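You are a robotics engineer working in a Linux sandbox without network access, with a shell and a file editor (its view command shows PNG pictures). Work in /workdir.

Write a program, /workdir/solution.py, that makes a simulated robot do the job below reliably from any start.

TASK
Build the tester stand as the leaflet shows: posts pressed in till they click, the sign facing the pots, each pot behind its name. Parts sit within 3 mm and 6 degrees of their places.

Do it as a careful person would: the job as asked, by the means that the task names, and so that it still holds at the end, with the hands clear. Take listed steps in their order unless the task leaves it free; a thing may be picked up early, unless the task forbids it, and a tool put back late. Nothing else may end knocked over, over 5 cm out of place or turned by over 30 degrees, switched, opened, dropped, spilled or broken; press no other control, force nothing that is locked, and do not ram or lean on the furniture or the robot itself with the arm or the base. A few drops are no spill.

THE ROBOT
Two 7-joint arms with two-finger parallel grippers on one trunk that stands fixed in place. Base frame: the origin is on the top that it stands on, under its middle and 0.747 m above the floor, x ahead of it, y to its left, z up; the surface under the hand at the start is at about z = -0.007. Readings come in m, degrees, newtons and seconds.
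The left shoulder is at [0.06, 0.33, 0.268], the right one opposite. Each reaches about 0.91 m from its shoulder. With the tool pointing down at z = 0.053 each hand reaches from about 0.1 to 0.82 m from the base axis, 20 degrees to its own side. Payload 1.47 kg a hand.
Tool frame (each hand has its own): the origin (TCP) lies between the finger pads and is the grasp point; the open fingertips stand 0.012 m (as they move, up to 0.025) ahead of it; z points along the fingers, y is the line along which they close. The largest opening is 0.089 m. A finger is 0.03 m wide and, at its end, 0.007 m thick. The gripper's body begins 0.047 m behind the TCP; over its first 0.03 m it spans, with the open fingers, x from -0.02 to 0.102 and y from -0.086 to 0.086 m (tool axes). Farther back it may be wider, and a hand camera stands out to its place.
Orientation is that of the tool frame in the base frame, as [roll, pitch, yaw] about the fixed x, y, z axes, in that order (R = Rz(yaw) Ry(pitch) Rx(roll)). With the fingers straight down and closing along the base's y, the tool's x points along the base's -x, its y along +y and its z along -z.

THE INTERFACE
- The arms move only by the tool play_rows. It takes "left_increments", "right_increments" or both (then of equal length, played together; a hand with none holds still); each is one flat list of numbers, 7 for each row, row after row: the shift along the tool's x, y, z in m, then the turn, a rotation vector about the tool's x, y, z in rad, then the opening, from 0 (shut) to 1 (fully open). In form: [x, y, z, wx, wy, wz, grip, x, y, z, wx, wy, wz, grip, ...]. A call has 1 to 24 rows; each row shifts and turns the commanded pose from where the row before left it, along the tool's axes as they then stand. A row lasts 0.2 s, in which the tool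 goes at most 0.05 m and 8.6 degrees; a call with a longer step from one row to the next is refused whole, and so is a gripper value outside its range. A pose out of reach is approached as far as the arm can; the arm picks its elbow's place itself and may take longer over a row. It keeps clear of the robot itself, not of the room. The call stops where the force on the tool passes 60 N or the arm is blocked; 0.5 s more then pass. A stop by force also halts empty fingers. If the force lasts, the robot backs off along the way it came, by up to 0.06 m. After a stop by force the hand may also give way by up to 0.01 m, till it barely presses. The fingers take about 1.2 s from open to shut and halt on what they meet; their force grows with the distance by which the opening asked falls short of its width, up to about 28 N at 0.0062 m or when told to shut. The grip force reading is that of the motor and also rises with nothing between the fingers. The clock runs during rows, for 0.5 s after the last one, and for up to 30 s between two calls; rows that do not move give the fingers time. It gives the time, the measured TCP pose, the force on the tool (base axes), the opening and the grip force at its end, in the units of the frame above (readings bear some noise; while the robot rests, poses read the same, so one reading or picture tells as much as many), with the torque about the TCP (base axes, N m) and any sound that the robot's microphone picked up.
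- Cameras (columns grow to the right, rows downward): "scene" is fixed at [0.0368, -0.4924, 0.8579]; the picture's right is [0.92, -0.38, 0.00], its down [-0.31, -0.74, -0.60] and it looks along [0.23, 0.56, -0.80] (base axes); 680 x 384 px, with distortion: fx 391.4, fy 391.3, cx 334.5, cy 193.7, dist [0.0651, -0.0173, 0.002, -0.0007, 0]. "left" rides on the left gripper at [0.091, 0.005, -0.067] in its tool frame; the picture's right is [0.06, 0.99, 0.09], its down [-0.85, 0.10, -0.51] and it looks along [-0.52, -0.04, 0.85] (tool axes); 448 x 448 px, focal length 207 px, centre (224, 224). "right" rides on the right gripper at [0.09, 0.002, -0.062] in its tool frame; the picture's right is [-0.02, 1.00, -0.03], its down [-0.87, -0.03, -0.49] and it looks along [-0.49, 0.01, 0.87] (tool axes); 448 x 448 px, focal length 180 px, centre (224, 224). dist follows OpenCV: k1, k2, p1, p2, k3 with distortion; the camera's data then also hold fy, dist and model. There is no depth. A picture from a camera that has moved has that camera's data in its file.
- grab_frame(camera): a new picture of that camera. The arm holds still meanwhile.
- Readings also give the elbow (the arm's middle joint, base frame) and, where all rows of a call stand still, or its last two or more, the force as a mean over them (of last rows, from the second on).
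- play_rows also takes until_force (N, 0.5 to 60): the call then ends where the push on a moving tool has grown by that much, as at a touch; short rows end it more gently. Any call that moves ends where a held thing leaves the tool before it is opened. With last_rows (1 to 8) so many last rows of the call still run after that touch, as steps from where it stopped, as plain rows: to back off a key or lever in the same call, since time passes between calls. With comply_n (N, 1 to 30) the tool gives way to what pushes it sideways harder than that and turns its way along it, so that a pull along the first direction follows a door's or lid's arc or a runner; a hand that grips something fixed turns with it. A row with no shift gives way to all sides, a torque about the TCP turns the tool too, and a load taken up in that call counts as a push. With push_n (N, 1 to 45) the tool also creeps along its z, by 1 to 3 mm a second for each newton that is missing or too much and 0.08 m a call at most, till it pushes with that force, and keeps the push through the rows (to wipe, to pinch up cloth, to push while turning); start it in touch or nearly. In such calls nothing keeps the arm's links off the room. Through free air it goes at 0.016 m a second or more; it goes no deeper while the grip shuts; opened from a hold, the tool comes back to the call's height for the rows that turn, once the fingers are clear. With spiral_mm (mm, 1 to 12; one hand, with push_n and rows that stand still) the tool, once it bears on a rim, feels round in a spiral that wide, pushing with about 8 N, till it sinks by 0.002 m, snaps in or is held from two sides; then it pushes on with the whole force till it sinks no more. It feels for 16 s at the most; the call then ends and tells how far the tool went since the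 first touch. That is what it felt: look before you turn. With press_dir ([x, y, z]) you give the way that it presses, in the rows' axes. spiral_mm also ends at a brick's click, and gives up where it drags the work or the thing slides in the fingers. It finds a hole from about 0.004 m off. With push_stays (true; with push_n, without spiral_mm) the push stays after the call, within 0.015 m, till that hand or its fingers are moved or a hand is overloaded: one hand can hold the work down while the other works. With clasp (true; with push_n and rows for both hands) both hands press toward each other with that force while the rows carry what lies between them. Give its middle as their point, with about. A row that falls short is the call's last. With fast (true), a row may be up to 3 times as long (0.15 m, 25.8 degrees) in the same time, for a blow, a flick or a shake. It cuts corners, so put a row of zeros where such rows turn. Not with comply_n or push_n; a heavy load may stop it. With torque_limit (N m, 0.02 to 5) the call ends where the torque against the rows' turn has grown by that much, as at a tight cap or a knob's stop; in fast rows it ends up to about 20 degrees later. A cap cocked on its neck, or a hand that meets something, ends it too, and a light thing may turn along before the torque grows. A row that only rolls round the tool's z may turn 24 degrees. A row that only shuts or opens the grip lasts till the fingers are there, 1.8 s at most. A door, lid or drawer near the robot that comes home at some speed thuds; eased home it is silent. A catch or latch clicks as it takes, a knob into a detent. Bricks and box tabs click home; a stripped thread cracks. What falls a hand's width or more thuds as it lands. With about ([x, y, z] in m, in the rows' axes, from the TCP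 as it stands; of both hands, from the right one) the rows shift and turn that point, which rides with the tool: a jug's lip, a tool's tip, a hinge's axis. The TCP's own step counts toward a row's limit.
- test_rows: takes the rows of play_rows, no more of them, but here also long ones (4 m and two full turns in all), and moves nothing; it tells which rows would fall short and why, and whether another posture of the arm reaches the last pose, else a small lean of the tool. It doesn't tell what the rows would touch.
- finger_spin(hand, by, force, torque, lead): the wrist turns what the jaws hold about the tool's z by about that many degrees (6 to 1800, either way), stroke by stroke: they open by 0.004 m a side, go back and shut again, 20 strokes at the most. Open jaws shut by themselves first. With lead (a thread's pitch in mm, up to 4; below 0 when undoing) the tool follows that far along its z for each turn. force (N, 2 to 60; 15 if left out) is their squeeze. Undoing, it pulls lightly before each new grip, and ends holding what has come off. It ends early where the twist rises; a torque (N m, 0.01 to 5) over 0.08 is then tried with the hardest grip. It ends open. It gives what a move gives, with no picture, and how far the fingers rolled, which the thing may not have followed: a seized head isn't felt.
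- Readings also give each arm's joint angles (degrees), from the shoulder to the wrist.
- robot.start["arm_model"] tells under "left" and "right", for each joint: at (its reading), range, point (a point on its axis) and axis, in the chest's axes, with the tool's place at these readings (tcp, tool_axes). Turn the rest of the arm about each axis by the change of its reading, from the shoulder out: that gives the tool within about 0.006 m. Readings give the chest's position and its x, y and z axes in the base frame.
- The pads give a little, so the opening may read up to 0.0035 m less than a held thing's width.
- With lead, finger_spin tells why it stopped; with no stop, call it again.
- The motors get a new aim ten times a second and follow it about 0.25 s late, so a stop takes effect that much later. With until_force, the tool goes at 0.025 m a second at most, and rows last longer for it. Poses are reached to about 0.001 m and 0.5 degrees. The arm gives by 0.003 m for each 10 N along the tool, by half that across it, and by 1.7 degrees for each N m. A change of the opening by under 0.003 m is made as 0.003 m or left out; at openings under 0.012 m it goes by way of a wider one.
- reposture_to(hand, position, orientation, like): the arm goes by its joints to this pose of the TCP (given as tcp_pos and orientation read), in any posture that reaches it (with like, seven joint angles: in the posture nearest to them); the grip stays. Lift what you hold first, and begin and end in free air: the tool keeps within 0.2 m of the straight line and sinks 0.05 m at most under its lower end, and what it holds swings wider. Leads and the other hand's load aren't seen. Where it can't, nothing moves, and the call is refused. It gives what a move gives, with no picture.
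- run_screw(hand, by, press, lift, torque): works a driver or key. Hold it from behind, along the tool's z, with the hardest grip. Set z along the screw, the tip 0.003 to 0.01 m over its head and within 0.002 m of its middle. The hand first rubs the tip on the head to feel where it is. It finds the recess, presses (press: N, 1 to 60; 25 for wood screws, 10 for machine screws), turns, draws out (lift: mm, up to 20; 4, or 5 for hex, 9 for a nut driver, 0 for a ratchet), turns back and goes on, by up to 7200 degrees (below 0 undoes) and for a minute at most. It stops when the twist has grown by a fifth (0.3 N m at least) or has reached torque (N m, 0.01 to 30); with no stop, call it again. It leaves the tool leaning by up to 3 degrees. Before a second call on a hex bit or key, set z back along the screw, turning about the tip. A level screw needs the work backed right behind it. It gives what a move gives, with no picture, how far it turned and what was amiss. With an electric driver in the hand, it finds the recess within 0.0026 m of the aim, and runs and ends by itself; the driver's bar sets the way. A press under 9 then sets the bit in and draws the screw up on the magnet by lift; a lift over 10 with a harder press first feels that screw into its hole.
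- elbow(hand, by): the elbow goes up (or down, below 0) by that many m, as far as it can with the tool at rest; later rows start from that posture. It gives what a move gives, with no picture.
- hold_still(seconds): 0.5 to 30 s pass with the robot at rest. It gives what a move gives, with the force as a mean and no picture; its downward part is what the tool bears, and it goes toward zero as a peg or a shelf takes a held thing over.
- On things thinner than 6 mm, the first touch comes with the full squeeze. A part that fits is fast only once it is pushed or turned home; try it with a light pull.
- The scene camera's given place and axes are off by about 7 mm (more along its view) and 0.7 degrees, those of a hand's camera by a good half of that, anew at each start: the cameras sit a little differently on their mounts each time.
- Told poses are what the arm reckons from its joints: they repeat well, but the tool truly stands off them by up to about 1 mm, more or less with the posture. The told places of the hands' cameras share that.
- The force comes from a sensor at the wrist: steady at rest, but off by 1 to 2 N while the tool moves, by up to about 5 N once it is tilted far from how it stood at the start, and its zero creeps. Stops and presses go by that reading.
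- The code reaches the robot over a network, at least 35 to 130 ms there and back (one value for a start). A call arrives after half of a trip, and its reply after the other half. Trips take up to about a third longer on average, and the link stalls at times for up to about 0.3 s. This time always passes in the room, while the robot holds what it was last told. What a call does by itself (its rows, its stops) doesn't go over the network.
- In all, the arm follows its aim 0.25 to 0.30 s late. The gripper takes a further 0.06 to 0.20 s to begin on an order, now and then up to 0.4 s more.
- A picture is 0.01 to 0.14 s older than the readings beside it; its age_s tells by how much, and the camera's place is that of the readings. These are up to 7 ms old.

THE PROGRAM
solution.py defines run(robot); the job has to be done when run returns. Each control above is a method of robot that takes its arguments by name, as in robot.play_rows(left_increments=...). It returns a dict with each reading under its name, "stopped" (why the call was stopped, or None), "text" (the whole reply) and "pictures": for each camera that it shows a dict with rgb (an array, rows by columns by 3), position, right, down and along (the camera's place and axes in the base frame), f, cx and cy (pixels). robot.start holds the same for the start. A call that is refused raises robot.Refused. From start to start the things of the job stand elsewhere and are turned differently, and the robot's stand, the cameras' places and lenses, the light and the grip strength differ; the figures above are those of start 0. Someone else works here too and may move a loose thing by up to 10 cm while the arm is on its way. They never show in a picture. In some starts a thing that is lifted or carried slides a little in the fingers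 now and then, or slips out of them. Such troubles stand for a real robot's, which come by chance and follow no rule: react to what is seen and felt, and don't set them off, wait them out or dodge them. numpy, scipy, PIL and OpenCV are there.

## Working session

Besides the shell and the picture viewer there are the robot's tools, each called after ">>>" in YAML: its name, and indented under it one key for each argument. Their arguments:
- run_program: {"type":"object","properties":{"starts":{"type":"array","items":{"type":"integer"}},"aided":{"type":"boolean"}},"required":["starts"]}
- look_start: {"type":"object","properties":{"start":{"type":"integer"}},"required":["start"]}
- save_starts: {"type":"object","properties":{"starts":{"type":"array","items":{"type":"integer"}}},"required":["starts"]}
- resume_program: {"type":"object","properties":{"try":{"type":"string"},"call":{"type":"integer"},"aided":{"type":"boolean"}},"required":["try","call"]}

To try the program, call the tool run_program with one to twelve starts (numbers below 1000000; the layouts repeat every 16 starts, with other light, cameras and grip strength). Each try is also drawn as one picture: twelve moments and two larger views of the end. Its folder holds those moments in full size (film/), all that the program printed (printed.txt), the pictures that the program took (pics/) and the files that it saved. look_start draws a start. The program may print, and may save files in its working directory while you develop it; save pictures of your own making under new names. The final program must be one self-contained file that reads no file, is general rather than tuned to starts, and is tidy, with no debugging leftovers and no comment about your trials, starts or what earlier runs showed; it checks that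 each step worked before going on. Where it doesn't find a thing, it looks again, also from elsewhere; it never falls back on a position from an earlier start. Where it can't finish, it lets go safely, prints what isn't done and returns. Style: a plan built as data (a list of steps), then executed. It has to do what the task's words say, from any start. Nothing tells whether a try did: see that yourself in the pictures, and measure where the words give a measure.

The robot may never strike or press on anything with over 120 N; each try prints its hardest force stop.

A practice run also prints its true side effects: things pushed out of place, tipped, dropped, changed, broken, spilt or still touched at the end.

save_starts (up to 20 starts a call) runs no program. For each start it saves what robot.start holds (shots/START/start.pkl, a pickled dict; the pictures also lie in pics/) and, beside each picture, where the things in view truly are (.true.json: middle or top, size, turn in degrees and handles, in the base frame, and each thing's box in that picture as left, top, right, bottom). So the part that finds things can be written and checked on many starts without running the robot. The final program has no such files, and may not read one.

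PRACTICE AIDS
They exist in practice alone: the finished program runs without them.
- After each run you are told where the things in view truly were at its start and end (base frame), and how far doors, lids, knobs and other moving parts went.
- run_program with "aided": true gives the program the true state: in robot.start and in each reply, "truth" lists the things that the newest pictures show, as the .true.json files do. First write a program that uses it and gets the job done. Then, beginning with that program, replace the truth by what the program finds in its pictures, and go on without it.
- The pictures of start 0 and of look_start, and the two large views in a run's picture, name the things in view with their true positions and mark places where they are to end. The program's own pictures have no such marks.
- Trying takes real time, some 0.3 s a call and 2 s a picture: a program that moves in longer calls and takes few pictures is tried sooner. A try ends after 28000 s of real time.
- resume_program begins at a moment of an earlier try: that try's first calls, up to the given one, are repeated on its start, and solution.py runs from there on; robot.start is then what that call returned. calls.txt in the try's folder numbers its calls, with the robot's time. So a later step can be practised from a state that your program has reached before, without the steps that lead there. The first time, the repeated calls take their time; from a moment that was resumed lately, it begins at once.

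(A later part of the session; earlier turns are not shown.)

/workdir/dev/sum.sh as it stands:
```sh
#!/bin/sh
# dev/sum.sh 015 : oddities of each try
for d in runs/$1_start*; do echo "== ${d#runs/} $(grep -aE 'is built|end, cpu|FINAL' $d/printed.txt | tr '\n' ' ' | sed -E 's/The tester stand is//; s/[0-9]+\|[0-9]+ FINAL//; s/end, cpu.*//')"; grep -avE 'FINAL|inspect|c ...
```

>>> run_program:
  starts: [96,97,98,99,88,89,92,93]
  aided: true

```text
start 96: the program ran to its end; ended at 799 s after 566 calls; force stops 0; side effects: none; picture: runs/023_start96/film.png
truly, at the start (base frame, m): top shelf middle [0.23, 0.391, 0.014], turned -102.0 degrees; sign middle [0.315, 0.327, 0.036], turned 95.0 degrees; spatula cup middle [0.274, -0.172, 0.019], turned 69.0 degrees; lemongrass tester middle [0.366, -0.281, 0.016], turned 27.0 degrees; turmeric tester middle [0.285, -0.299, 0.016], turned -152.0 degrees; vanilla tester middle [0.255, -0.235, 0.016], turned 177.0 degrees; post middle [0.36, -0.171, 0.036], turned -82.0 degrees; post middle [0.344, -0.223, 0.031], turned 10.0 degrees; tester stand leaflet middle [0.531, 0.034, 0.127], turned -81.0 degrees; tester stand base middle [0.248, 0.017, 0.001], turned -83.0 degrees; tester pot tray middle [0.313, -0.239, 0.003], turned -82.0 degrees; tester board tray middle [0.259, 0.322, 0.002], turned -85.0 degrees; card pack middle [0.655, -0.231, 0.008], turned -90.0 degrees; ribbon reel middle [0.665, -0.345, 0.008], turned -74.0 degrees
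truly, at the end (base frame, m): top shelf middle [0.291, 0.024, 0.063], turned -83.0 degrees; sign middle [0.288, 0.052, 0.094], turned -83.0 degrees; spatula cup middle [0.297, -0.024, 0.069], turned -47.0 degrees; lemongrass tester middle [0.217, 0.085, 0.017], turned -174.0 degrees; turmeric tester middle [0.224, 0.015, 0.017], turned 33.0 degrees; vanilla tester middle [0.232, -0.056, 0.017], turned -20.0 degrees; post middle [0.28, 0.113, 0.033], turned -42.0 degrees
                                                                                                                                                                                                                                                                                                                                                                                                                                                                                                                                                                                                                                                                                                                                                                                                                                                                                                                                                                                                                                                                                                                                                                                                                                                                                                                                                                                                                                                                                                                                                                                                                                                                                                                                                                                                                                                                                                                                                                                                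                                                                                                                                                                                                                                                                                                                                                                                                                                                                                                                                                                                                  .

start 97: the program ran to its end; ended at 472 s after 325 calls; force stops 0; side effects: none; picture: runs/023_start97/film.png
truly, at the start (base frame, m): top shelf middle [0.145, 0.48, 0.013], turned -169.0 degrees; sign middle [0.307, 0.431, 0.037], turned 97.0 degrees; spatula cup middle [0.362, -0.192, 0.019], turned 146.0 degrees; lemongrass tester middle [0.3, -0.188, 0.016], turned 59.0 degrees; turmeric tester middle [0.279, -0.058, 0.016], turned -64.0 degrees; vanilla tester middle [0.282, -0.133, 0.016], turned -33.0 degrees; post middle [0.343, -0.053, 0.007], turned -117.0 degrees; post middle [0.378, -0.115, 0.037], turned -84.0 degrees; tester stand leaflet middle [0.506, 0.186, 0.126], turned -85.0 degrees; tester pot tray middle [0.318, -0.121, 0.002], turned -84.0 degrees; mailer bundle middle [0.577, 0.576, 0.013], turned 99.0 degrees; tester board tray middle [0.247, 0.425, 0.001], turned -83.0 degrees; tester stand base middle [0.26, 0.137, 0.0], turned -83.0 degrees; card pack middle [0.664, -0.138, 0.007], turned -97.0 degrees; ribbon reel middle [0.625, -0.245, 0.005], turned -95.0 degrees
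truly, at the end (base frame, m): top shelf middle [0.305, 0.143, 0.066], turned -83.0 degrees; sign middle [0.233, 0.225, 0.012], turned -79.0 degrees; spatula cup middle [0.362, -0.192, 0.019], turned 146.0 degrees; lemongrass tester middle [0.3, -0.189, 0.016], turned 59.0 degrees; turmeric tester middle [0.279, -0.058, 0.016], turned -64.0 degrees; vanilla tester middle [0.282, -0.133, 0.016], turned -33.0 degrees; post middle [0.317, 0.048, 0.034], turned 10.0 degrees; post middle [0.293, 0.238, 0.034], turned -79.0 degrees; tester board tray middle [0.247, 0.425, 0.001], turned -83.0 degrees
                                                                                                                                                                                                                                                                                                                                                                                                                                                                                                                                                                                                                                                                                                                                                                                                                                                                                                                                                                                                                                                                                                                                                                                                                                                                                                                                                                                                                                                                                                                                                                                                                                                                                                                                                                                                                                                                  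                                                                                                                                                                                                                                                                                                                                                                                                                                                                                                                                                                                                                                                                                                                                .

start 98: the program ran to its end; ended at 682 s after 468 calls; force stops 0; side effects: none; picture: runs/023_start98/film.png
truly, at the start (base frame, m): top shelf middle [0.153, 0.509, 0.016], turned 14.0 degrees; sign middle [0.319, 0.501, 0.046], turned 98.0 degrees; spatula cup middle [0.268, -0.049, 0.027], turned 118.0 degrees; lemongrass tester middle [0.254, -0.201, 0.024], turned 159.0 degrees; turmeric tester middle [0.251, -0.12, 0.024], turned 72.0 degrees; vanilla tester middle [0.369, -0.195, 0.024], turned 58.0 degrees; post middle [0.367, -0.044, 0.046], turned -88.0 degrees; post middle [0.369, -0.112, 0.046], turned -85.0 degrees; tester stand leaflet middle [0.52, 0.179, 0.138], turned -84.0 degrees; mailer bundle middle [0.555, 0.586, 0.021], turned -73.0 degrees; tester board tray middle [0.257, 0.492, 0.008], turned -82.0 degrees; face cloth middle [0.622, -0.066, 0.658], its own corners [[0.518, -0.094, 0.642], [0.624, -0.134, 0.642], [0.741, -0.047, 0.691], [0.578, 0.036, 0.643]], 35% lying open; tester pot tray middle [0.307, -0.115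, 0.009], turned -88.0 degrees; mould base middle [0.579, 0.183, 0.647], turned -84.0 degrees; card pack middle [0.666, -0.11, 0.014], turned -94.0 degrees; tester stand base middle [0.254, 0.149, 0.007], turned -84.0 degrees
truly, at the end (base frame, m): top shelf middle [0.302, 0.155, 0.076], turned -84.0 degrees; sign middle [0.298, 0.187, 0.11], turned -84.0 degrees; spatula cup middle [0.307, 0.102, 0.082], turned 73.0 degrees; lemongrass tester middle [0.219, 0.225, 0.025], turned -72.0 degrees; turmeric tester middle [0.226, 0.147, 0.025], turned -147.0 degrees; vanilla tester middle [0.234, 0.069, 0.025], turned -132.0 degrees; post middle [0.313, 0.056, 0.043], turned -70.0 degrees; tester board tray middle [0.257, 0.492, 0.008], turned -82.0 degrees
                                                                                                                                                                                                                                                                                                                                                                                                                                                                                                                                                                                                                                                                                                                                                                                                                                                                                                                                                                                                                                                                                                                                                                                                                                                                                                                                                                                                                                                                                                                                                                                                                                                                                         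                                                                                                                                                                                                                                                                                                                                                                                                                                                                                                                                                                                                                                                                                                                                                                                                                                                                                                         .

start 99: the program ran to its end; ended at 526 s after 339 calls; force stops 0; side effects: none; picture: runs/023_start99/film.png
truly, at the start (base frame, m): top shelf middle [0.184, 0.444, 0.01], turned 178.0 degrees; sign middle [0.357, 0.415, 0.04], turned 92.0 degrees; spatula cup middle [0.345, -0.281, 0.021], turned 53.0 degrees; lemongrass tester middle [0.244, -0.178, 0.018], turned 13.0 degrees; turmeric tester middle [0.235, -0.276, 0.018], turned -30.0 degrees; vanilla tester middle [0.248, -0.104, 0.018], turned -105.0 degrees; post middle [0.354, -0.12, 0.04], turned -88.0 degrees; post middle [0.326, -0.201, 0.009], turned -158.0 degrees; tester stand leaflet middle [0.542, 0.119, 0.13], turned -89.0 degrees; ribbon reel middle [0.585, -0.302, 0.006], turned -82.0 degrees; tester stand base middle [0.262, 0.087, 0.001], turned -88.0 degrees; tester pot tray middle [0.294, -0.191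, 0.003], turned -88.0 degrees; card pack middle [0.625, -0.172, 0.007], turned -83.0 degrees; twine spool middle [0.68, -0.404, 0.037], turned -123.0 degrees; tester board tray middle [0.294, 0.413, 0.002], turned -88.0 degrees
truly, at the end (base frame, m): top shelf middle [0.308, 0.091, 0.07], turned -86.0 degrees; sign middle [0.3, 0.245, 0.047], turned -45.0 degrees; spatula cup middle [0.345, -0.281, 0.021], turned 53.0 degrees; lemongrass tester middle [0.244, -0.178, 0.018], turned 13.0 degrees; turmeric tester middle [0.235, -0.276, 0.018], turned -30.0 degrees; vanilla tester middle [0.248, -0.104, 0.018], turned -105.0 degrees; post middle [0.3, 0.191, 0.037], turned -60.0 degrees; post middle [0.316, -0.008, 0.037], turned 76.0 degrees; tester board tray middle [0.294, 0.413, 0.002], turned -88.0 degrees
                                                                                                                                                                                                                                                                                                                                                                                                                                                                                                                                                                                                                                                                                                                                                                                                                                                                                                                                                                                                                                                                                                                                                                                                                                                                                                                                                                                                                                                                                                                                                                                                                               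                                                                                                                                                                                                                                                                                                                                                                                                                                                                                                                                                                                                                                                                                                                                                                                                                                                                                                                                                                   .

start 88: the program ran to its end; ended at 805 s after 597 calls; force stops 0; side effects: none; picture: runs/023_start88/film.png
truly, at the start (base frame, m): top shelf middle [0.223, 0.44, 0.014], turned 155.0 degrees; sign middle [0.383, 0.392, 0.043], turned 85.0 degrees; spatula cup middle [0.221, -0.097, 0.025], turned 116.0 degrees; lemongrass tester middle [0.23, -0.248, 0.022], turned 25.0 degrees; turmeric tester middle [0.235, -0.171, 0.022], turned 123.0 degrees; vanilla tester middle [0.333, -0.227, 0.022], turned 76.0 degrees; post middle [0.351, -0.107, 0.043], turned 27.0 degrees; post middle [0.347, -0.172, 0.043], turned -93.0 degrees; tester pot tray middle [0.287, -0.169, 0.008], turned -93.0 degrees; tester stand leaflet middle [0.54, 0.083, 0.141], turned -94.0 degrees; card pack middle [0.618, -0.234, 0.013], turned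 -119.0 degrees; ribbon reel middle [0.567, -0.336, 0.01], turned -95.0 degrees; tester stand base middle [0.269, 0.101, 0.006], turned -93.0 degrees; tester board tray middle [0.323, 0.397, 0.006], turned -95.0 degrees; twine spool middle [0.648, -0.409, 0.042], turned -115.0 degrees
truly, at the end (base frame, m): top shelf middle [0.315, 0.099, 0.072], turned -93.0 degrees; sign middle [0.317, 0.13, 0.105], turned -93.0 degrees; spatula cup middle [0.312, 0.048, 0.078], turned -119.0 degrees; lemongrass tester middle [0.246, 0.178, 0.023], turned 174.0 degrees; turmeric tester middle [0.243, 0.102, 0.023], turned -103.0 degrees; vanilla tester middle [0.24, 0.026, 0.023], turned -139.0 degrees; post middle [0.311, 0.003, 0.04], turned 46.0 degrees; post middle [0.32, 0.194, 0.04], turned -63.0 degrees
                                                                                                                                                                                                                                                                                                                                                                                                                                                                                                                                                                                                                                                                                                                                                                                                                                                                                                                                                                                                                                                                                                                                                                                                                                                                                                                                                                                                                                                                                                                                                                                                                                             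                                                                                                                                                                                                                                                                                                                                                                                                                                                                                                                                                                                                                                                                                                                                                                                                                                                                                                                                                     .

start 89: the program ran to its end; ended at 697 s after 499 calls; force stops 0; side effects: none; picture: runs/023_start89/film.png
truly, at the start (base frame, m): top shelf middle [0.216, 0.446, 0.016], turned -86.0 degrees; sign middle [0.317, 0.388, 0.038], turned 94.0 degrees; spatula cup middle [0.275, -0.242, 0.02], turned 105.0 degrees; lemongrass tester middle [0.355, -0.252, 0.018], turned 87.0 degrees; turmeric tester middle [0.267, -0.096, 0.018], turned -147.0 degrees; vanilla tester middle [0.247, -0.179, 0.018], turned -25.0 degrees; post middle [0.357, -0.139, 0.033], turned 112.0 degrees; post middle [0.363, -0.173, 0.038], turned -67.0 degrees; tester stand leaflet middle [0.528, 0.108, 0.134], turned -89.0 degrees; tester pot tray middle [0.305, -0.174, 0.004], turned -90.0 degrees; card pack middle [0.632, -0.186, 0.011], turned -96.0 degrees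; tester stand base middle [0.247, 0.076, 0.002], turned -86.0 degrees; tester board tray middle [0.259, 0.384, 0.003], turned -86.0 degrees; ribbon reel middle [0.592, -0.303, 0.007], turned -34.0 degrees; twine spool middle [0.604, -0.411, 0.035], turned -105.0 degrees; mailer bundle middle [0.585, 0.499, 0.017], turned -84.0 degrees
truly, at the end (base frame, m): top shelf middle [0.292, 0.079, 0.065], turned -86.0 degrees; sign middle [0.291, 0.108, 0.097], turned -86.0 degrees; spatula cup middle [0.295, 0.028, 0.072], turned -6.0 degrees; lemongrass tester middle [0.218, 0.148, 0.019], turned -106.0 degrees; turmeric tester middle [0.223, 0.075, 0.019], turned 73.0 degrees; vanilla tester middle [0.227, 0.004, 0.019], turned 117.0 degrees; post middle [0.286, 0.171, 0.035], turned 73.0 degrees; post middle [0.298, -0.012, 0.035], turned -46.0 degrees; tester board tray middle [0.259, 0.384, 0.003], turned -86.0 degrees
                                                                                                                                                                                                                                                                                                                                                                                                                                                                                                                                                                                                                                                                                                                                                                                                                                                                                                                                                                                                                                                                                                                                                                                                                                                                                                                                                                                                                                                                                                                 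                                                                                                                                                                                                                                                                                                                                                                                                                                                                                                                                                                                                                                                                                                                                                                                                                                                                                                                                                                                                                                                                                 .

start 92: the program ran to its end; ended at 683 s after 456 calls; force stops 0; side effects: none; picture: runs/023_start92/film.png
truly, at the start (base frame, m): top shelf middle [0.268, 0.36, 0.013], turned 103.0 degrees; sign middle [0.391, 0.283, 0.034], turned 86.0 degrees; spatula cup middle [0.253, -0.175, 0.017], turned 135.0 degrees; lemongrass tester middle [0.264, -0.257, 0.015], turned -104.0 degrees; turmeric tester middle [0.256, -0.315, 0.015], turned 49.0 degrees; vanilla tester middle [0.319, -0.334, 0.015], turned 145.0 degrees; post middle [0.334, -0.219, 0.029], turned -56.0 degrees; post middle [0.375, -0.248, 0.009], turned -161.0 degrees; tester stand leaflet middle [0.538, -0.013, 0.125], turned -93.0 degrees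; tester stand base middle [0.284, -0.008, 0.0], turned -93.0 degrees; tester pot tray middle [0.295, -0.256, 0.001], turned -98.0 degrees; tester board tray middle [0.335, 0.286, 0.0], turned -94.0 degrees; ribbon reel middle [0.59, -0.441, 0.005], turned -56.0 degrees; card pack middle [0.645, -0.339, 0.008], turned -130.0 degrees; twine spool middle [0.66, -0.522, 0.031], turned -75.0 degrees
truly, at the end (base frame, m): top shelf middle [0.326, -0.01, 0.06], turned -93.0 degrees; sign middle [0.327, 0.018, 0.091], turned -93.0 degrees; spatula cup middle [0.324, -0.059, 0.066], turned 39.0 degrees; post middle [0.322, -0.099, 0.031], turned 155.0 degrees
                                                                                                                                                                                                                                                                                                                                                                                                                                                                                                                                                                                                                                                                                                                                                                                                                                                                                                                                                                                                                                                                                                                                                                                                                                                                                                                                                                                                                                                                                                                                                                                                                                                                                                                                                                                               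                                                                                                                                                                                                                                                                                                                                                                                                                                                                                                                                                                                                                                                                                                                                                                                                   .

start 93: the program ran to its end; ended at 700 s after 485 calls; force stops 0; side effects: none; picture: runs/023_start93/film.png
truly, at the start (base frame, m): top shelf middle [0.27, 0.278, 0.015], turned -96.0 degrees; sign middle [0.375, 0.266, 0.037], turned -96.0 degrees; spatula cup middle [0.231, -0.22, 0.02], turned 61.0 degrees; lemongrass tester middle [0.235, -0.335, 0.017], turned -137.0 degrees; turmeric tester middle [0.215, -0.285, 0.017], turned 152.0 degrees; vanilla tester middle [0.304, -0.366, 0.017], turned 29.0 degrees; post middle [0.325, -0.224, 0.037], turned 151.0 degrees; post middle [0.318, -0.285, 0.037], turned -96.0 degrees; tester stand leaflet middle [0.523, -0.022, 0.131], turned -97.0 degrees; ribbon reel middle [0.526, -0.454, 0.007], turned -115.0 degrees; card pack middle [0.598, -0.327, 0.01], turned -99.0 degrees; tester pot tray middle [0.261, -0.279, 0.004], turned -96.0 degrees; twine spool middle [0.613, -0.568, 0.037], turned -95.0 degrees; tester stand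 base middle [0.266, -0.01, 0.002], turned -96.0 degrees; tester board tray middle [0.318, 0.273, 0.003], turned -96.0 degrees; mailer bundle middle [0.673, 0.346, 0.015], turned -94.0 degrees
truly, at the end (base frame, m): top shelf middle [0.311, -0.014, 0.064], turned -97.0 degrees; sign middle [0.315, 0.015, 0.096], turned -96.0 degrees; spatula cup middle [0.305, -0.064, 0.07], turned -58.0 degrees; lemongrass tester middle [0.251, 0.064, 0.018], turned 54.0 degrees; turmeric tester middle [0.244, -0.007, 0.018], turned -60.0 degrees; vanilla tester middle [0.236, -0.077, 0.018], turned -155.0 degrees; post middle [0.322, 0.076, 0.035], turned 165.0 degrees; post middle [0.301, -0.104, 0.035], turned -87.0 degrees
                                                                                                                                                                                                                                                                                                                                                                                                                                                                                                                                                                                                                                                                                                                                                                                                                                                                                                                                                                                                                                                                                                                                                                                                                                                                                                                                                                                                                                                                                                                                                                                                                                                                                                                                   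                                                                                                                                                                                                                                                                                                                                                                                                                                                                                                                                                                                                                                                                                                                                                                                                                                                               .
```

```bash
cd /workdir && dev/sum.sh 023 12; grep -a "inspect sign" runs/023_start*/printed.txt | sed -E 's/runs.//; s/.printed.txt//; s/ERR.*tyaw/ty/' | cut -c1-130
```

```text
== 023_start88  built.  worst 1.8 [] 2 597|805 
261|343 CHAOS drop sign [360.7 304.0 187.2] yaw -154 tilt 0
262|344   heard thud
the sign slipped out; looking again
the vanilla pot seems to have moved; looking again
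548|736   LOST vanilla pot v121
== 023_start89  built.  worst 2.2 [] 2 499|697 
95|134   hold v27+0 slid [-0.0 -0.0 0.0] 0.0 ERR [1.0 0.1 -2.4] ttilt 0 mytilt 0.1
237|331 CHAOS drop sign [308.2 294.8 173.0] yaw -146 tilt 0
238|332   heard thud
the sign slipped out; looking again
390|541   hold v93+0 slid [-0.0 -0.0 0.0] 0.0 ERR [-0.1 0.1 -2.1] ttilt 0 mytilt 0.1
432|604   hold v104+0 slid [0.0 -0.0 0.0] 0.0 ERR [0.0 -0.4 -2.1] ttilt 0 mytilt 0.1
471|656   hold v115+0 slid [-0.0 -0.0 0.0] 0.0 ERR [0.3 -0.5 -2.4] ttilt 0 mytilt 0.1
== 023_start92  built.  worst 1.1 [] 2 456|683 
72|102 survey right missing ['right post']
230|358 CHAOS drop sign [326.5 16.4 170.3] yaw 87 tilt 0
the sign slipped out; looking again
the vanilla pot seems to have moved; looking again
401|605   LOST vanilla pot v104
== 023_start93  built.  worst 1.3 [] 2 485|700 
265|385 CHAOS drop sign [313.7 12.0 153.9] yaw 83 tilt 0
dropped; looking again
== 023_start96  built.  worst 1.9 [] 2 566|799 
263|367 CHAOS drop sign [287.0 50.6 172.4] yaw 97 tilt 0
the sign slipped out; looking again
333|465   hold v75+1 slid [0.4 -2.5 -4.1] 0.1 ERR [-0.3 2.1 -1.9] ttilt 0 mytilt 0.2
376|525   hold v84+1 slid [0.3 -0.7 1.2] 10.6 ERR [0.4 -2.2 -1.0] ttilt 10 mytilt 10.7
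the lemongrass pot seems to have moved; looking again
411|578   LOST lemongrass pot v95
== 023_start97  worst 404.9 ['sign [-60.3 -61.6 -86.4] yaw -79.0 tilt 90', 'cup [286.7 17.2 -52.8] yaw 146.0 tilt 0', 'lemongrass pot [403.9 28.3 -1.1] yaw 59.0 tilt 0', 'turmeric pot [196.0 22.9 -1.1] yaw -64.0 tilt 0', 'vanilla pot [195.5 17.0 -1.1] yaw -33.0 tilt 0'] 2 325|472 
152|209   LOST right post v36
284|410 CHAOS drop sign [304.8 345.0 184.4] yaw -144 tilt 0
285|411   heard thud
the sign slipped out; looking again
Stopped: no way was found to grip the sign.
t):
  File "solution.py", line 1894, in run
    action(job, subject)
    ~~~~~~^^^^^^^^^^^^^^
  File "solution.py", line 1933, in new
    r=old(*a,**k)
  File "solution.py", line 1821, in mount
== 023_start98  built.  worst 1.2 [] 2 468|682 
255|371 CHAOS drop sign [298.4 185.7 195.7] yaw 96 tilt 0
the sign slipped out; looking again
== 023_start99  worst 361.9 ['sign [-121.8 3.6 -57.3] yaw -45.0 tilt 69', 'cup [319.7 7.5 -55.4] yaw 53.0 tilt 0', 'lemongrass pot [343.0 -9.3 -0.9] yaw 13.0 tilt 0', 'turmeric pot [360.9 -25.9 -0.9] yaw -30.0 tilt 0', 'vanilla pot [111.4 0.5 -0.9] yaw -105.0 tilt 0'] 2 339|526 
96|132   hold v27+0 slid [0.0 0.0 0.0] 0.0 ERR [-1.3 -0.2 -2.1] ttilt 0 mytilt 0.0
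149|216   LOST right post v36
the shelf slipped out; looking again
309|478 CHAOS drop sign [340.1 317.9 187.0] yaw -147 tilt 0
310|479   heard thud
the sign slipped out; looking again
Stopped: no way was found to grip the sign.
t):
  File "solution.py", line 1894, in run
    action(job, subject)
    ~~~~~~^^^^^^^^^^^^^^
  File "solution.py", line 1933, in new
023_start88:249|327 inspect sign v58 [383.0 391.6 42.7] yaw 85.4 tilt 0.0 q0.78 ty 85.0 ttilt 0
023_start88:288|381 inspect sign v67 [217.5 117.1 16.6] yaw 152.9 tilt 90.0 q0.84 ty 153.0 ttilt 90
023_start88:360|483 inspect sign v77 OFF [0.5 -0.1 0.2] yaw -0.3 tilt 0.0 q0.88 ty -93.0 ttilt 0
023_start89:225|317 inspect sign v55 [317.2 387.9 36.9] yaw 93.7 tilt 0.0 q0.84 ty 94.0 ttilt 0
023_start89:259|363 inspect sign v64 [302.3 289.1 35.2] yaw 33.1 tilt 0.0 q0.85 ty 33.0 ttilt 0
023_start89:303|421 inspect sign v73 OFF [0.5 0.3 -0.2] yaw -0.0 tilt 0.0 q0.84 ty -86.0 ttilt 0
023_start92:216|336 inspect sign v55 [391.2 282.5 33.8] yaw 86.3 tilt 0.7 q0.79 ty 86.0 ttilt 0
023_start92:252|389 inspect sign v64 OFF [-0.6 0.2 0.2] yaw 0.2 tilt 0.0 q0.83 ty -93.0 ttilt 0
023_start93:249|365 inspect sign v58 [374.4 265.9 36.8] yaw -96.1 tilt 0.0 q0.75 ty -96.0 ttilt 0
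023_start93:287|416 inspect sign v68 OFF [-0.0 -0.2 -0.3] yaw -0.1 tilt 0.0 q0.86 ty -97.0 ttilt 0
023_start96:249|350 inspect sign v58 [315.1 326.7 35.8] yaw 94.6 tilt 0.0 q0.77 ty 95.0 ttilt 0
023_start96:286|398 inspect sign v67 OFF [0.0 0.2 0.1] yaw -0.0 tilt 0.0 q0.83 ty -83.0 ttilt 0
023_start97:272|391 inspect sign v59 [306.2 431.5 37.1] yaw 96.2 tilt 0.0 q0.74 ty 97.0 ttilt 0
023_start97:321|462 inspect sign v71 [220.5 223.4 11.5] yaw -79.0 tilt 90.0 q0.71 ty -79.0 ttilt 90
023_start98:242|350 inspect sign v58 [318.9 500.9 46.9] yaw 98.3 tilt 0.0 q0.82 ty 98.0 ttilt 0
023_start98:278|403 inspect sign v67 OFF [-0.6 -0.0 -0.0] yaw -0.1 tilt 0.0 q0.90 ty -84.0 ttilt 0
023_start99:297|463 inspect sign v70 [357.2 415.1 42.1] yaw 92.2 tilt 0.0 q0.84 ty 92.0 ttilt 0
023_start99:334|516 inspect sign v79 [300.9 156.2 -5.2] yaw -85.6 tilt 90.0 q0.48 ty -45.0 ttilt 69
```

```bash
cd /workdir && cat mk.sh && wc -l src/*
```

```text
#!/bin/sh
# mk.sh [final | chaos "[['sign'],['cup','left post']]"]  (one of each inner list is dropped on purpose, dev only)
cd /workdir; cat src/a_geometry.py src/b_vision.py src/c_motion.py src/d_job.py > solution.py
[ "$1" = final ] || cat dev/hook.py >> solution.py
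[ "$1" = chaos ] && echo "_CHAOS=$2" >> solution.py
python3 -c "exec(open('solution.py').read())" && wc -l solution.py
  404 src/a_geometry.py
  433 src/b_vision.py
  396 src/c_motion.py
  667 src/d_job.py
 1900 total
```

```bash
cd /workdir && cat src/a_geometry.py
```

```text
"""Builds the tester stand: two posts, the top shelf, the sign, the cup and three pots.

Every part is found by fitting its outline to pictures of the hand cameras, which are first
calibrated on the stand's base. PLAN, at the end of the file, lists the steps.
"""
import contextlib
import itertools
from collections import namedtuple
from functools import cached_property

import cv2
import numpy as np
from numpy.linalg import inv, norm
from scipy.optimize import least_squares
from scipy.spatial.transform import Rotation

MM = 1e-3
DEG = np.pi / 180
UP = np.array([0.0, 0.0, 1.0])


# ---------------------------------------------------------------- poses (4 x 4 matrices)

def frame(axes, origin):
    pose = np.eye(4)
    pose[:3, :3], pose[:3, 3] = axes[:3, :3], origin
    return pose


def shift(x, y, z):
    return frame(np.eye(3), (x, y, z))


def twist(x):
    """The pose of a shift x[:3] and a rotation vector x[3:6]."""
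    return frame(cv2.Rodrigues(np.asarray(x[3:6], float))[0], x[:3])


def rx(degrees):
    return twist([0, 0, 0, degrees * DEG, 0, 0])


def ry(degrees):
    return twist([0, 0, 0, 0, degrees * DEG, 0])


def rz(degrees):
    return twist([0, 0, 0, 0, 0, degrees * DEG])


def apply(pose, points):
    """Points carried by a pose, or by each of a stack of poses."""
    moved = np.asarray(points) @ np.swapaxes(pose[..., :3, :3], -1, -2)
    return moved + (pose[:3, 3] if pose.ndim == 2 else pose[:, None, :3, 3])


def place(pose):
    return pose[..., :3, 3]


def raised(pose, height):
    return shift(0, 0, height) @ pose


def unit(vector):
    return vector / (norm(vector, axis=-1, keepdims=True) + 1e-12)


def heading(vector):
    return np.arctan2(vector[1], vector[0]) / DEG


def wrap(degrees):
    return (degrees + 180) % 360 - 180


def angle(a, b):
    return np.arctan2(norm(np.cross(a, b)), np.dot(a, b)) / DEG


def swing(a, b):
    """The rotation vector of the shortest turn from direction a to direction b."""
    return unit(np.cross(a, b)) * angle(a, b) * DEG


def aligned(pose, axis, direction):
    """The pose turned about its origin till the given axis has that direction."""
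    return frame(twist([0, 0, 0, *swing(pose[:3, axis], direction)]) @ pose, place(pose))


def grid(*axes):
    return np.stack(np.meshgrid(*axes, indexing="ij"), -1).reshape(-1, len(axes)).astype(float)


def span(low, high, step):
    return np.linspace(low, high, int(np.ceil((high - low) / step - 1e-6)) + 1)


def spread(turns, origins):
    """The stack of poses with each of the turns at each of the origins."""
    poses = np.tile(np.asarray(turns), (len(origins), 1, 1))
    poses[:, :3, 3] += np.repeat(origins, len(turns), 0)
    return poses


# ---------------------------------------------------------------- shapes
# An edge is a row of six numbers: a point and the direction in which the edge runs there.

def line(a, b, trim=1.5 * MM):
    a, b = np.array(a, float), np.array(b, float)
    length, along = norm(b - a), unit(b - a)
    trim = min(trim, length / 3)
    t = span(trim, length - trim, 2.5 * MM)[:, None]
    return np.c_[a + t * along, 0 * t + along]


def ring(x, y, z, radius):
    a = np.linspace(0, 2 * np.pi, max(16, int(radius * 2.4 / MM)), endpoint=False)
    return np.c_[x + radius * np.cos(a), y + radius * np.sin(a), z + 0 * a, -np.sin(a), np.cos(a), 0 * a]


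def rectangle(x, y, z, a, b, trim=1.5 * MM):
    ends = [(x - a, y - b, z), (x + a, y - b, z), (x + a, y + b, z), (x - a, y + b, z)]
    return np.vstack([line(ends[i - 1], ends[i], trim) for i in range(4)])


def facing(edges, eye):
    """How squarely the outer wall under each edge of a level outline faces the eye."""
    to_eye = unit(eye - edges[:, :3])
    return to_eye[:, 0] * edges[:, 4] - to_eye[:, 1] * edges[:, 3]


def box_corners(boxes):
    return np.vstack([grid(*box.T) for box in boxes])


def box_gaps(boxes, points):
    """The least distance of the points from each box, below 0 where one lies inside."""
    if not len(points):
        return np.ones(len(boxes))
    out = np.maximum(boxes[:, None, 0] - points, points - boxes[:, None, 1])
    return (norm(np.maximum(out, 0), axis=2) + np.minimum(out.max(2), 0)).min(1)


def boxes_hide(boxes, eye, points):
    t = (boxes[:, :, None] - eye) / (points - eye + 1e-12)
    enter, leave = t.min(1).max(2), t.max(1).min(2)
    return ((enter < leave) & (enter < 1) & (enter > 0)).any(0)


Tint = namedtuple("Tint", "hue saturation value")
WOOD = Tint((15, 75), (0.2, 0.9), (0.1, 1))
DARK_BROWN = Tint((-5, 50), (0.25, 1), (0.06, 0.5))
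ORANGE_BROWN = Tint((5, 50), (0.42, 1), (0.1, 1))
GREEN = Tint((75, 145), (0.33, 1), (0.08, 1))
PURPLE = Tint((240, 360), (0.13, 1), (0.06, 1))
TEAL = Tint((155, 215), (0.22, 1), (0.08, 1))
GREY = Tint((0, 360), (0, 0.33), (0.05, 0.85))
PALE = Tint((0, 360), (0, 0.36), (0.2, 1))


class Round:
    """A turned part: cylinders (bottom, top, radius) along z, about its middle."""
    sections = ()
    shows_top = True
    reversible = False
    along_mm = (0,)
    leans = (0, 8, 16, 24)

    def __init__(self, scale, tint):
        self.tint, self.k = tint, scale * MM
        self.cylinders = np.array(self.sections) * scale * MM
        self.half = self.cylinders[-1, 1]
        self.radius = self.cylinders[:, 2].max()
        self.cloud = np.vstack([ring(0, 0, z, r)[::2, :3] for low, high, r in self.cylinders
                                for z in span(low, high, 5 * MM)]
                               + [ring(0, 0, self.half, self.cylinders[-1, 2] * k)[::2, :3] for k in (0.3, 0.65)])
        self.skin = np.array(self.skin_mm) * scale * MM
        self.width = self.width_mm * scale * MM
        self.core = grid([0], [0], np.linspace(-0.6, 0.6, 5) * self.half)
        self.same = np.array([rz(a) for a in range(0, 360, 10)])

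    def entries(self, eye, points):
        """For each cylinder, at what share of its way the ray to each point enters it."""
        d, shares = points - eye + 1e-12, []
        a, b = (d[:, :2] ** 2).sum(1), d[:, :2] @ eye[:2]
        for low, high, radius in self.cylinders + np.array([0.25, -0.25, -0.25]) * MM:
            root = np.sqrt(np.maximum(b * b - a * (eye[:2] @ eye[:2] - radius ** 2), 0))
            caps = (np.array([[low], [high]]) - eye[2]) / d[:, 2]
            enter, leave = np.maximum((-b - root) / a, caps.min(0)), np.minimum((root - b) / a, caps.max(0))
            shares.append(np.where((enter < leave) & (enter > 0), enter, np.inf))
        return np.array(shares)

    def hides(self, eye, points, beyond=1.0):
        return self.entries(eye, points).min(0) < beyond

    def patches(self, eye):
        """The tints that the part shows to the eye, each with points that have it."""
        return [(self.tint, self.skin)]

    def edges(self, eye):
        edges = []
        for low, high, radius in self.cylinders:
            edges += [ring(0, 0, low, radius), ring(0, 0, high, radius)]
            for side in (-1, 1) if norm(eye[:2]) > 1.3 * radius else ():
                a = heading(eye) * DEG + side * np.arccos(radius / norm(eye[:2]))
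                x, y = radius * np.cos(a), radius * np.sin(a)
                edges.append(line((x, y, low), (x, y, high)))
        edges = np.vstack(edges)
        top = self.shows_top & (edges[:, 2] > self.half - 1e-6) & (eye[2] > self.half)
        return edges[top | ~self.hides(eye, edges[:, :3], np.inf)]


class Post(Round):
    sections = ((-35, -24.3, 4.3), (-24.3, 24.3, 10.5), (24.3, 35, 4.3))
    skin_mm = ((0, 0, 0), (0, 0, -17), (0, 0, 17), (0, 0, -8), (0, 0, 8))
    width_mm = 22
    tips_mm = (-6, 1, -13, 8, 13)
    corners_mm = ((19, 0), (13, 0), (6, 0), (-2, 0.3), (-10, 0.6), (-17, 1.2), (24, 1.5), (30, 3))
    shows_top = False
    reversible = True

    def edges(self, eye):
        """The outline, and from close by also the near side of the bevel round the upper end."""
        bevel = ring(0, 0, np.copysign(self.cylinders[1, 1], eye[2]), self.radius - 0.8 * self.k)
        shows = (facing(bevel, eye) > 0.1) & (norm(eye) < 0.14) & (abs(unit(eye)[2]) > 0.4)
        return np.vstack([super().edges(eye), bevel[shows]])


class Cup(Round):
    sections = ((-22.2, -0.3, 17.8), (-0.3, 2.6, 21.2), (2.6, 22.2, 18.9))
    skin_mm = ((0, 0, 12), (11, 0, 12), (-11, 0, 12), (0, 11, 12), (0, -11, 12), (0, 0, -10))
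    width_mm = 38.6
    tips_mm = (6, 10)
    corners_mm = ((18, 0), (12, 0.5))


class Pot(Round):
    sections = ((-19.2, 7, 21), (7, 19.5, 21.7))
    skin_mm = ((18, 0, 14), (-18, 0, 14), (9, 16, 14), (9, -16, 14), (-9, 16, 14), (-9, -16, 14))
    width_mm = 43.2
    tips_mm = (0, 6)
    corners_mm = ((14, 0), (8, 0), (19, 0.5))

    def patches(self, eye):
        """The lid and the jar, except where they are seen at such a slant that they mirror what is around."""
        lid, jar, rise = self.skin, self.skin * (0.6, 0.6, -1), unit(eye)[2]
        return [(self.tint, lid[(self.entries(eye, lid).argmin(0) == 1) & (rise > -0.75)]),
                (PALE, jar[(self.entries(eye, jar).argmin(0) == 0) & (rise < 0.4)])]


class Board:
    """A flat part: boxes about its middle, with holes and prints in its top."""
    tint = WOOD
    boxes_mm = holes_mm = prints_mm = skin_mm = ()
    core = np.zeros((1, 3))
    same = np.eye(4)[None]
    reversible = False
    leans = (0, 8, 16, 24)

    def __init__(self, scale):
        k = self.k = scale * MM
        self.boxes = np.array(self.boxes_mm) * k
        a, b, self.half = self.boxes[0, 1]
        self.width = 2 * b
        self.skin = np.array(self.skin_mm) * k
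        self.cloud = np.vstack([grid(*[span(low, high, self.grain) for low, high in box.T]) for box in self.boxes])
        self.outline = rectangle(0, 0, self.half, a, b)
        self.marks = np.vstack(
            [np.zeros((0, 6))] + [ring(x * k, y * k, self.half, r * k) for x, y, r in self.holes_mm]
            + [rectangle(x * k, y * k, self.half, p * k, q * k, 3 * MM) for x, y, p, q in self.prints_mm])

    def hides(self, eye, points):
        return boxes_hide(self.boxes, eye, points)

    def patches(self, eye):
        return [(self.tint, self.skin)]

    def edges(self, eye):
        wall = facing(self.outline, eye)
        return np.vstack([self.outline[(wall < 0.02) | (wall > 0.2)], self.marks])


class Base(Board):
    """x runs along the row of pots, to the right of someone who reads the names; y away from them."""
    grain = 9 * MM
    boxes_mm = (((-125, -78, -9), (125, 78, 9)),)
    holes_mm = ((-95, 46, 5.2), (95, 46, 5.2))
    recesses_mm = ((-75, -26, 23.4), (0, -26, 23.4), (75, -26, 23.4))
    prints_mm = ((-75, -64, 33.7, 9.8), (0, -64, 33.7, 9.8), (75, -64, 33.7, 9.8))
    skin_mm = grid((-112, -37, 37, 112), (-30, 10), [9])

    def edges(self, eye):
        rims = np.vstack([ring(x, y, self.half, r) for x, y, r in np.array(self.recesses_mm) * self.k])
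        return np.vstack([super().edges(eye), rims[facing(rims, eye) > 0]])


class Shelf(Board):
    grain = 6 * MM
    boxes_mm = (((-115, -26, -6), (115, 26, 6)),)
    holes_mm = ((52, 0, 19), (-95, 0, 5.4), (95, 0, 5.4))
    prints_mm = ((-30, 0, 40.8, 3.3),)
    skin_mm = grid((-100, -60, -20, 20, 85), (-16, 16), [6])
    along_mm = (0, -20, 20, -40, 40, -60, 60, -80, 80)
    tips_mm = (-4.5,)


class Holder(Board):
    """One of the blocks on the tray in which the posts are kept."""
    tint = GREY
    grain = 3 * MM
    boxes_mm = (((-13, -13, -8), (13, 13, 8)),)
    holes_mm = ((0, 0, 5.5),)
    skin_mm = grid((-8, 8), (-8, 8), [8])


class Sign(Board):
    """Stands in its x-z plane, with the tab below and the lettering toward -y."""
    tint = PURPLE
    grain = 6 * MM
    boxes_mm = (((-60, -2.5, -27), (60, 2.5, 39)), ((-40, -2.5, -39), (40, 2.5, -27)))
    skin_mm = grid((0, -48, 48), [0], (10, -12, 29))
    along_mm = (0, -20, 20)
    tips_mm = (6,)
    rim_mm = (((53, 39), (-53, 39)), ((-60, 32), (-60, -27)), ((-60, -27), (-40, -27)),
              ((40, -27), (60, -27)), ((60, -27), (60, 32)))

    def edges(self, eye):
        edges = np.vstack([line((a[0], 0, a[1]), (b[0], 0, b[1])) for a, b in np.array(self.rim_mm) * self.k])
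        to_eye = eye - edges[:, :3]
        rim_in_view = to_eye[:, 0] * edges[:, 5] - to_eye[:, 2] * edges[:, 3] > 0
        near = np.array([0, np.copysign(self.width / 2, eye[1]), 0, 0, 0, 0])
        edges = [edges[rim_in_view] - near, edges[rim_in_view | (abs(eye[1]) > 3 * self.width)] + near]
        for side in (-1, 1):
            corner = np.array([52 * side, 0, 31]) * self.k
            out = side * unit(np.cross((0, 1, 0), eye - corner))
            if out[2] > -0.2:
                edges.append([(*(corner + 8 * self.k * out + (0, y * MM, 0)), 0, 1, 0) for y in span(-1, 1, 0.4)])
        return np.vstack(edges)


class FlatSign(Board):
    """The sign lying on a face, so that it can only be gripped by its edges."""
    grain = 6 * MM
    boxes_mm = (((-60, -39, -2.5), (60, 39, 2.5)),)
    along_mm = (25, -25)
    tips_mm = (-1.8,)
    leans = (0, 8)


class Obstacle:
    """Points to keep off."""

    def __init__(self, cloud):
        self.cloud = cloud

    def hides(self, eye, points):
        return np.zeros(len(points), bool)


def leaflet_points(across, up):
    """Points on the leaflet, which leans back from its foot along x; in shares of its width and height."""
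    return apply(rx(-35), grid(across, [0], up) * (0.43, 0, 0.35))


Thing = namedtuple("Thing", "part pose")


def cloud_of(things):
    return np.vstack([np.zeros((0, 3))] + [apply(pose, part.cloud) for part, pose in things])


FULL_OPENING = 0.0887
FINGER_BOXES = 6


def fingertip(opening):
    """How far the fingertips stand ahead of the TCP: they swing forward as they shut."""
    return np.sqrt(0.055 ** 2 - (opening / 2 - 0.0089) ** 2) - 0.0305


def hand_boxes(opening):
    """The hand as boxes in the tool frame: fingers first, then links, body, camera and wrist."""
    h, t = opening / 2 / MM, fingertip(opening) / MM
    halves = np.array([((-11, h, t - 5), (11, h + 6.5, t)), ((-16, h, t - 41), (16, h + 6.5, t - 3.5)),
                       ((-9, h, t - 41), (9, h + 9.5, t - 9)), ((-16, h, t - 56), (16, h + 16, t - 39)),
                       ((-16, min(h, 20), t - 75), (16, h + 30, t - 54))])
    mirrored = np.sort(halves * (1, -1, 1), axis=1)
    wide = max(56, h + 42)
    body = [((-21, -wide, -100), (21, wide, -47)), ((-60, -56, -150), (40, 56, -77)),
            ((66, -25, -115), (122, 25, -47)), ((20, -15, -135), (100, 15, -85)), ((-50, -50, -290), (50, 50, -150))]
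    return np.vstack([np.stack([halves, mirrored], 1).reshape(-1, 2, 3), body]) * MM


class Hand:
    """A hand as the other one sees it and has to keep clear of it."""

    def __init__(self, opening):
        self.boxes = hand_boxes(opening) + np.array([[-MM], [MM]])
        self.cloud = np.vstack([grid(*[span(low, high, 0.02) for low, high in box.T]) for box in self.boxes])

    def hides(self, eye, points):
        return boxes_hide(self.boxes, eye, points)
```

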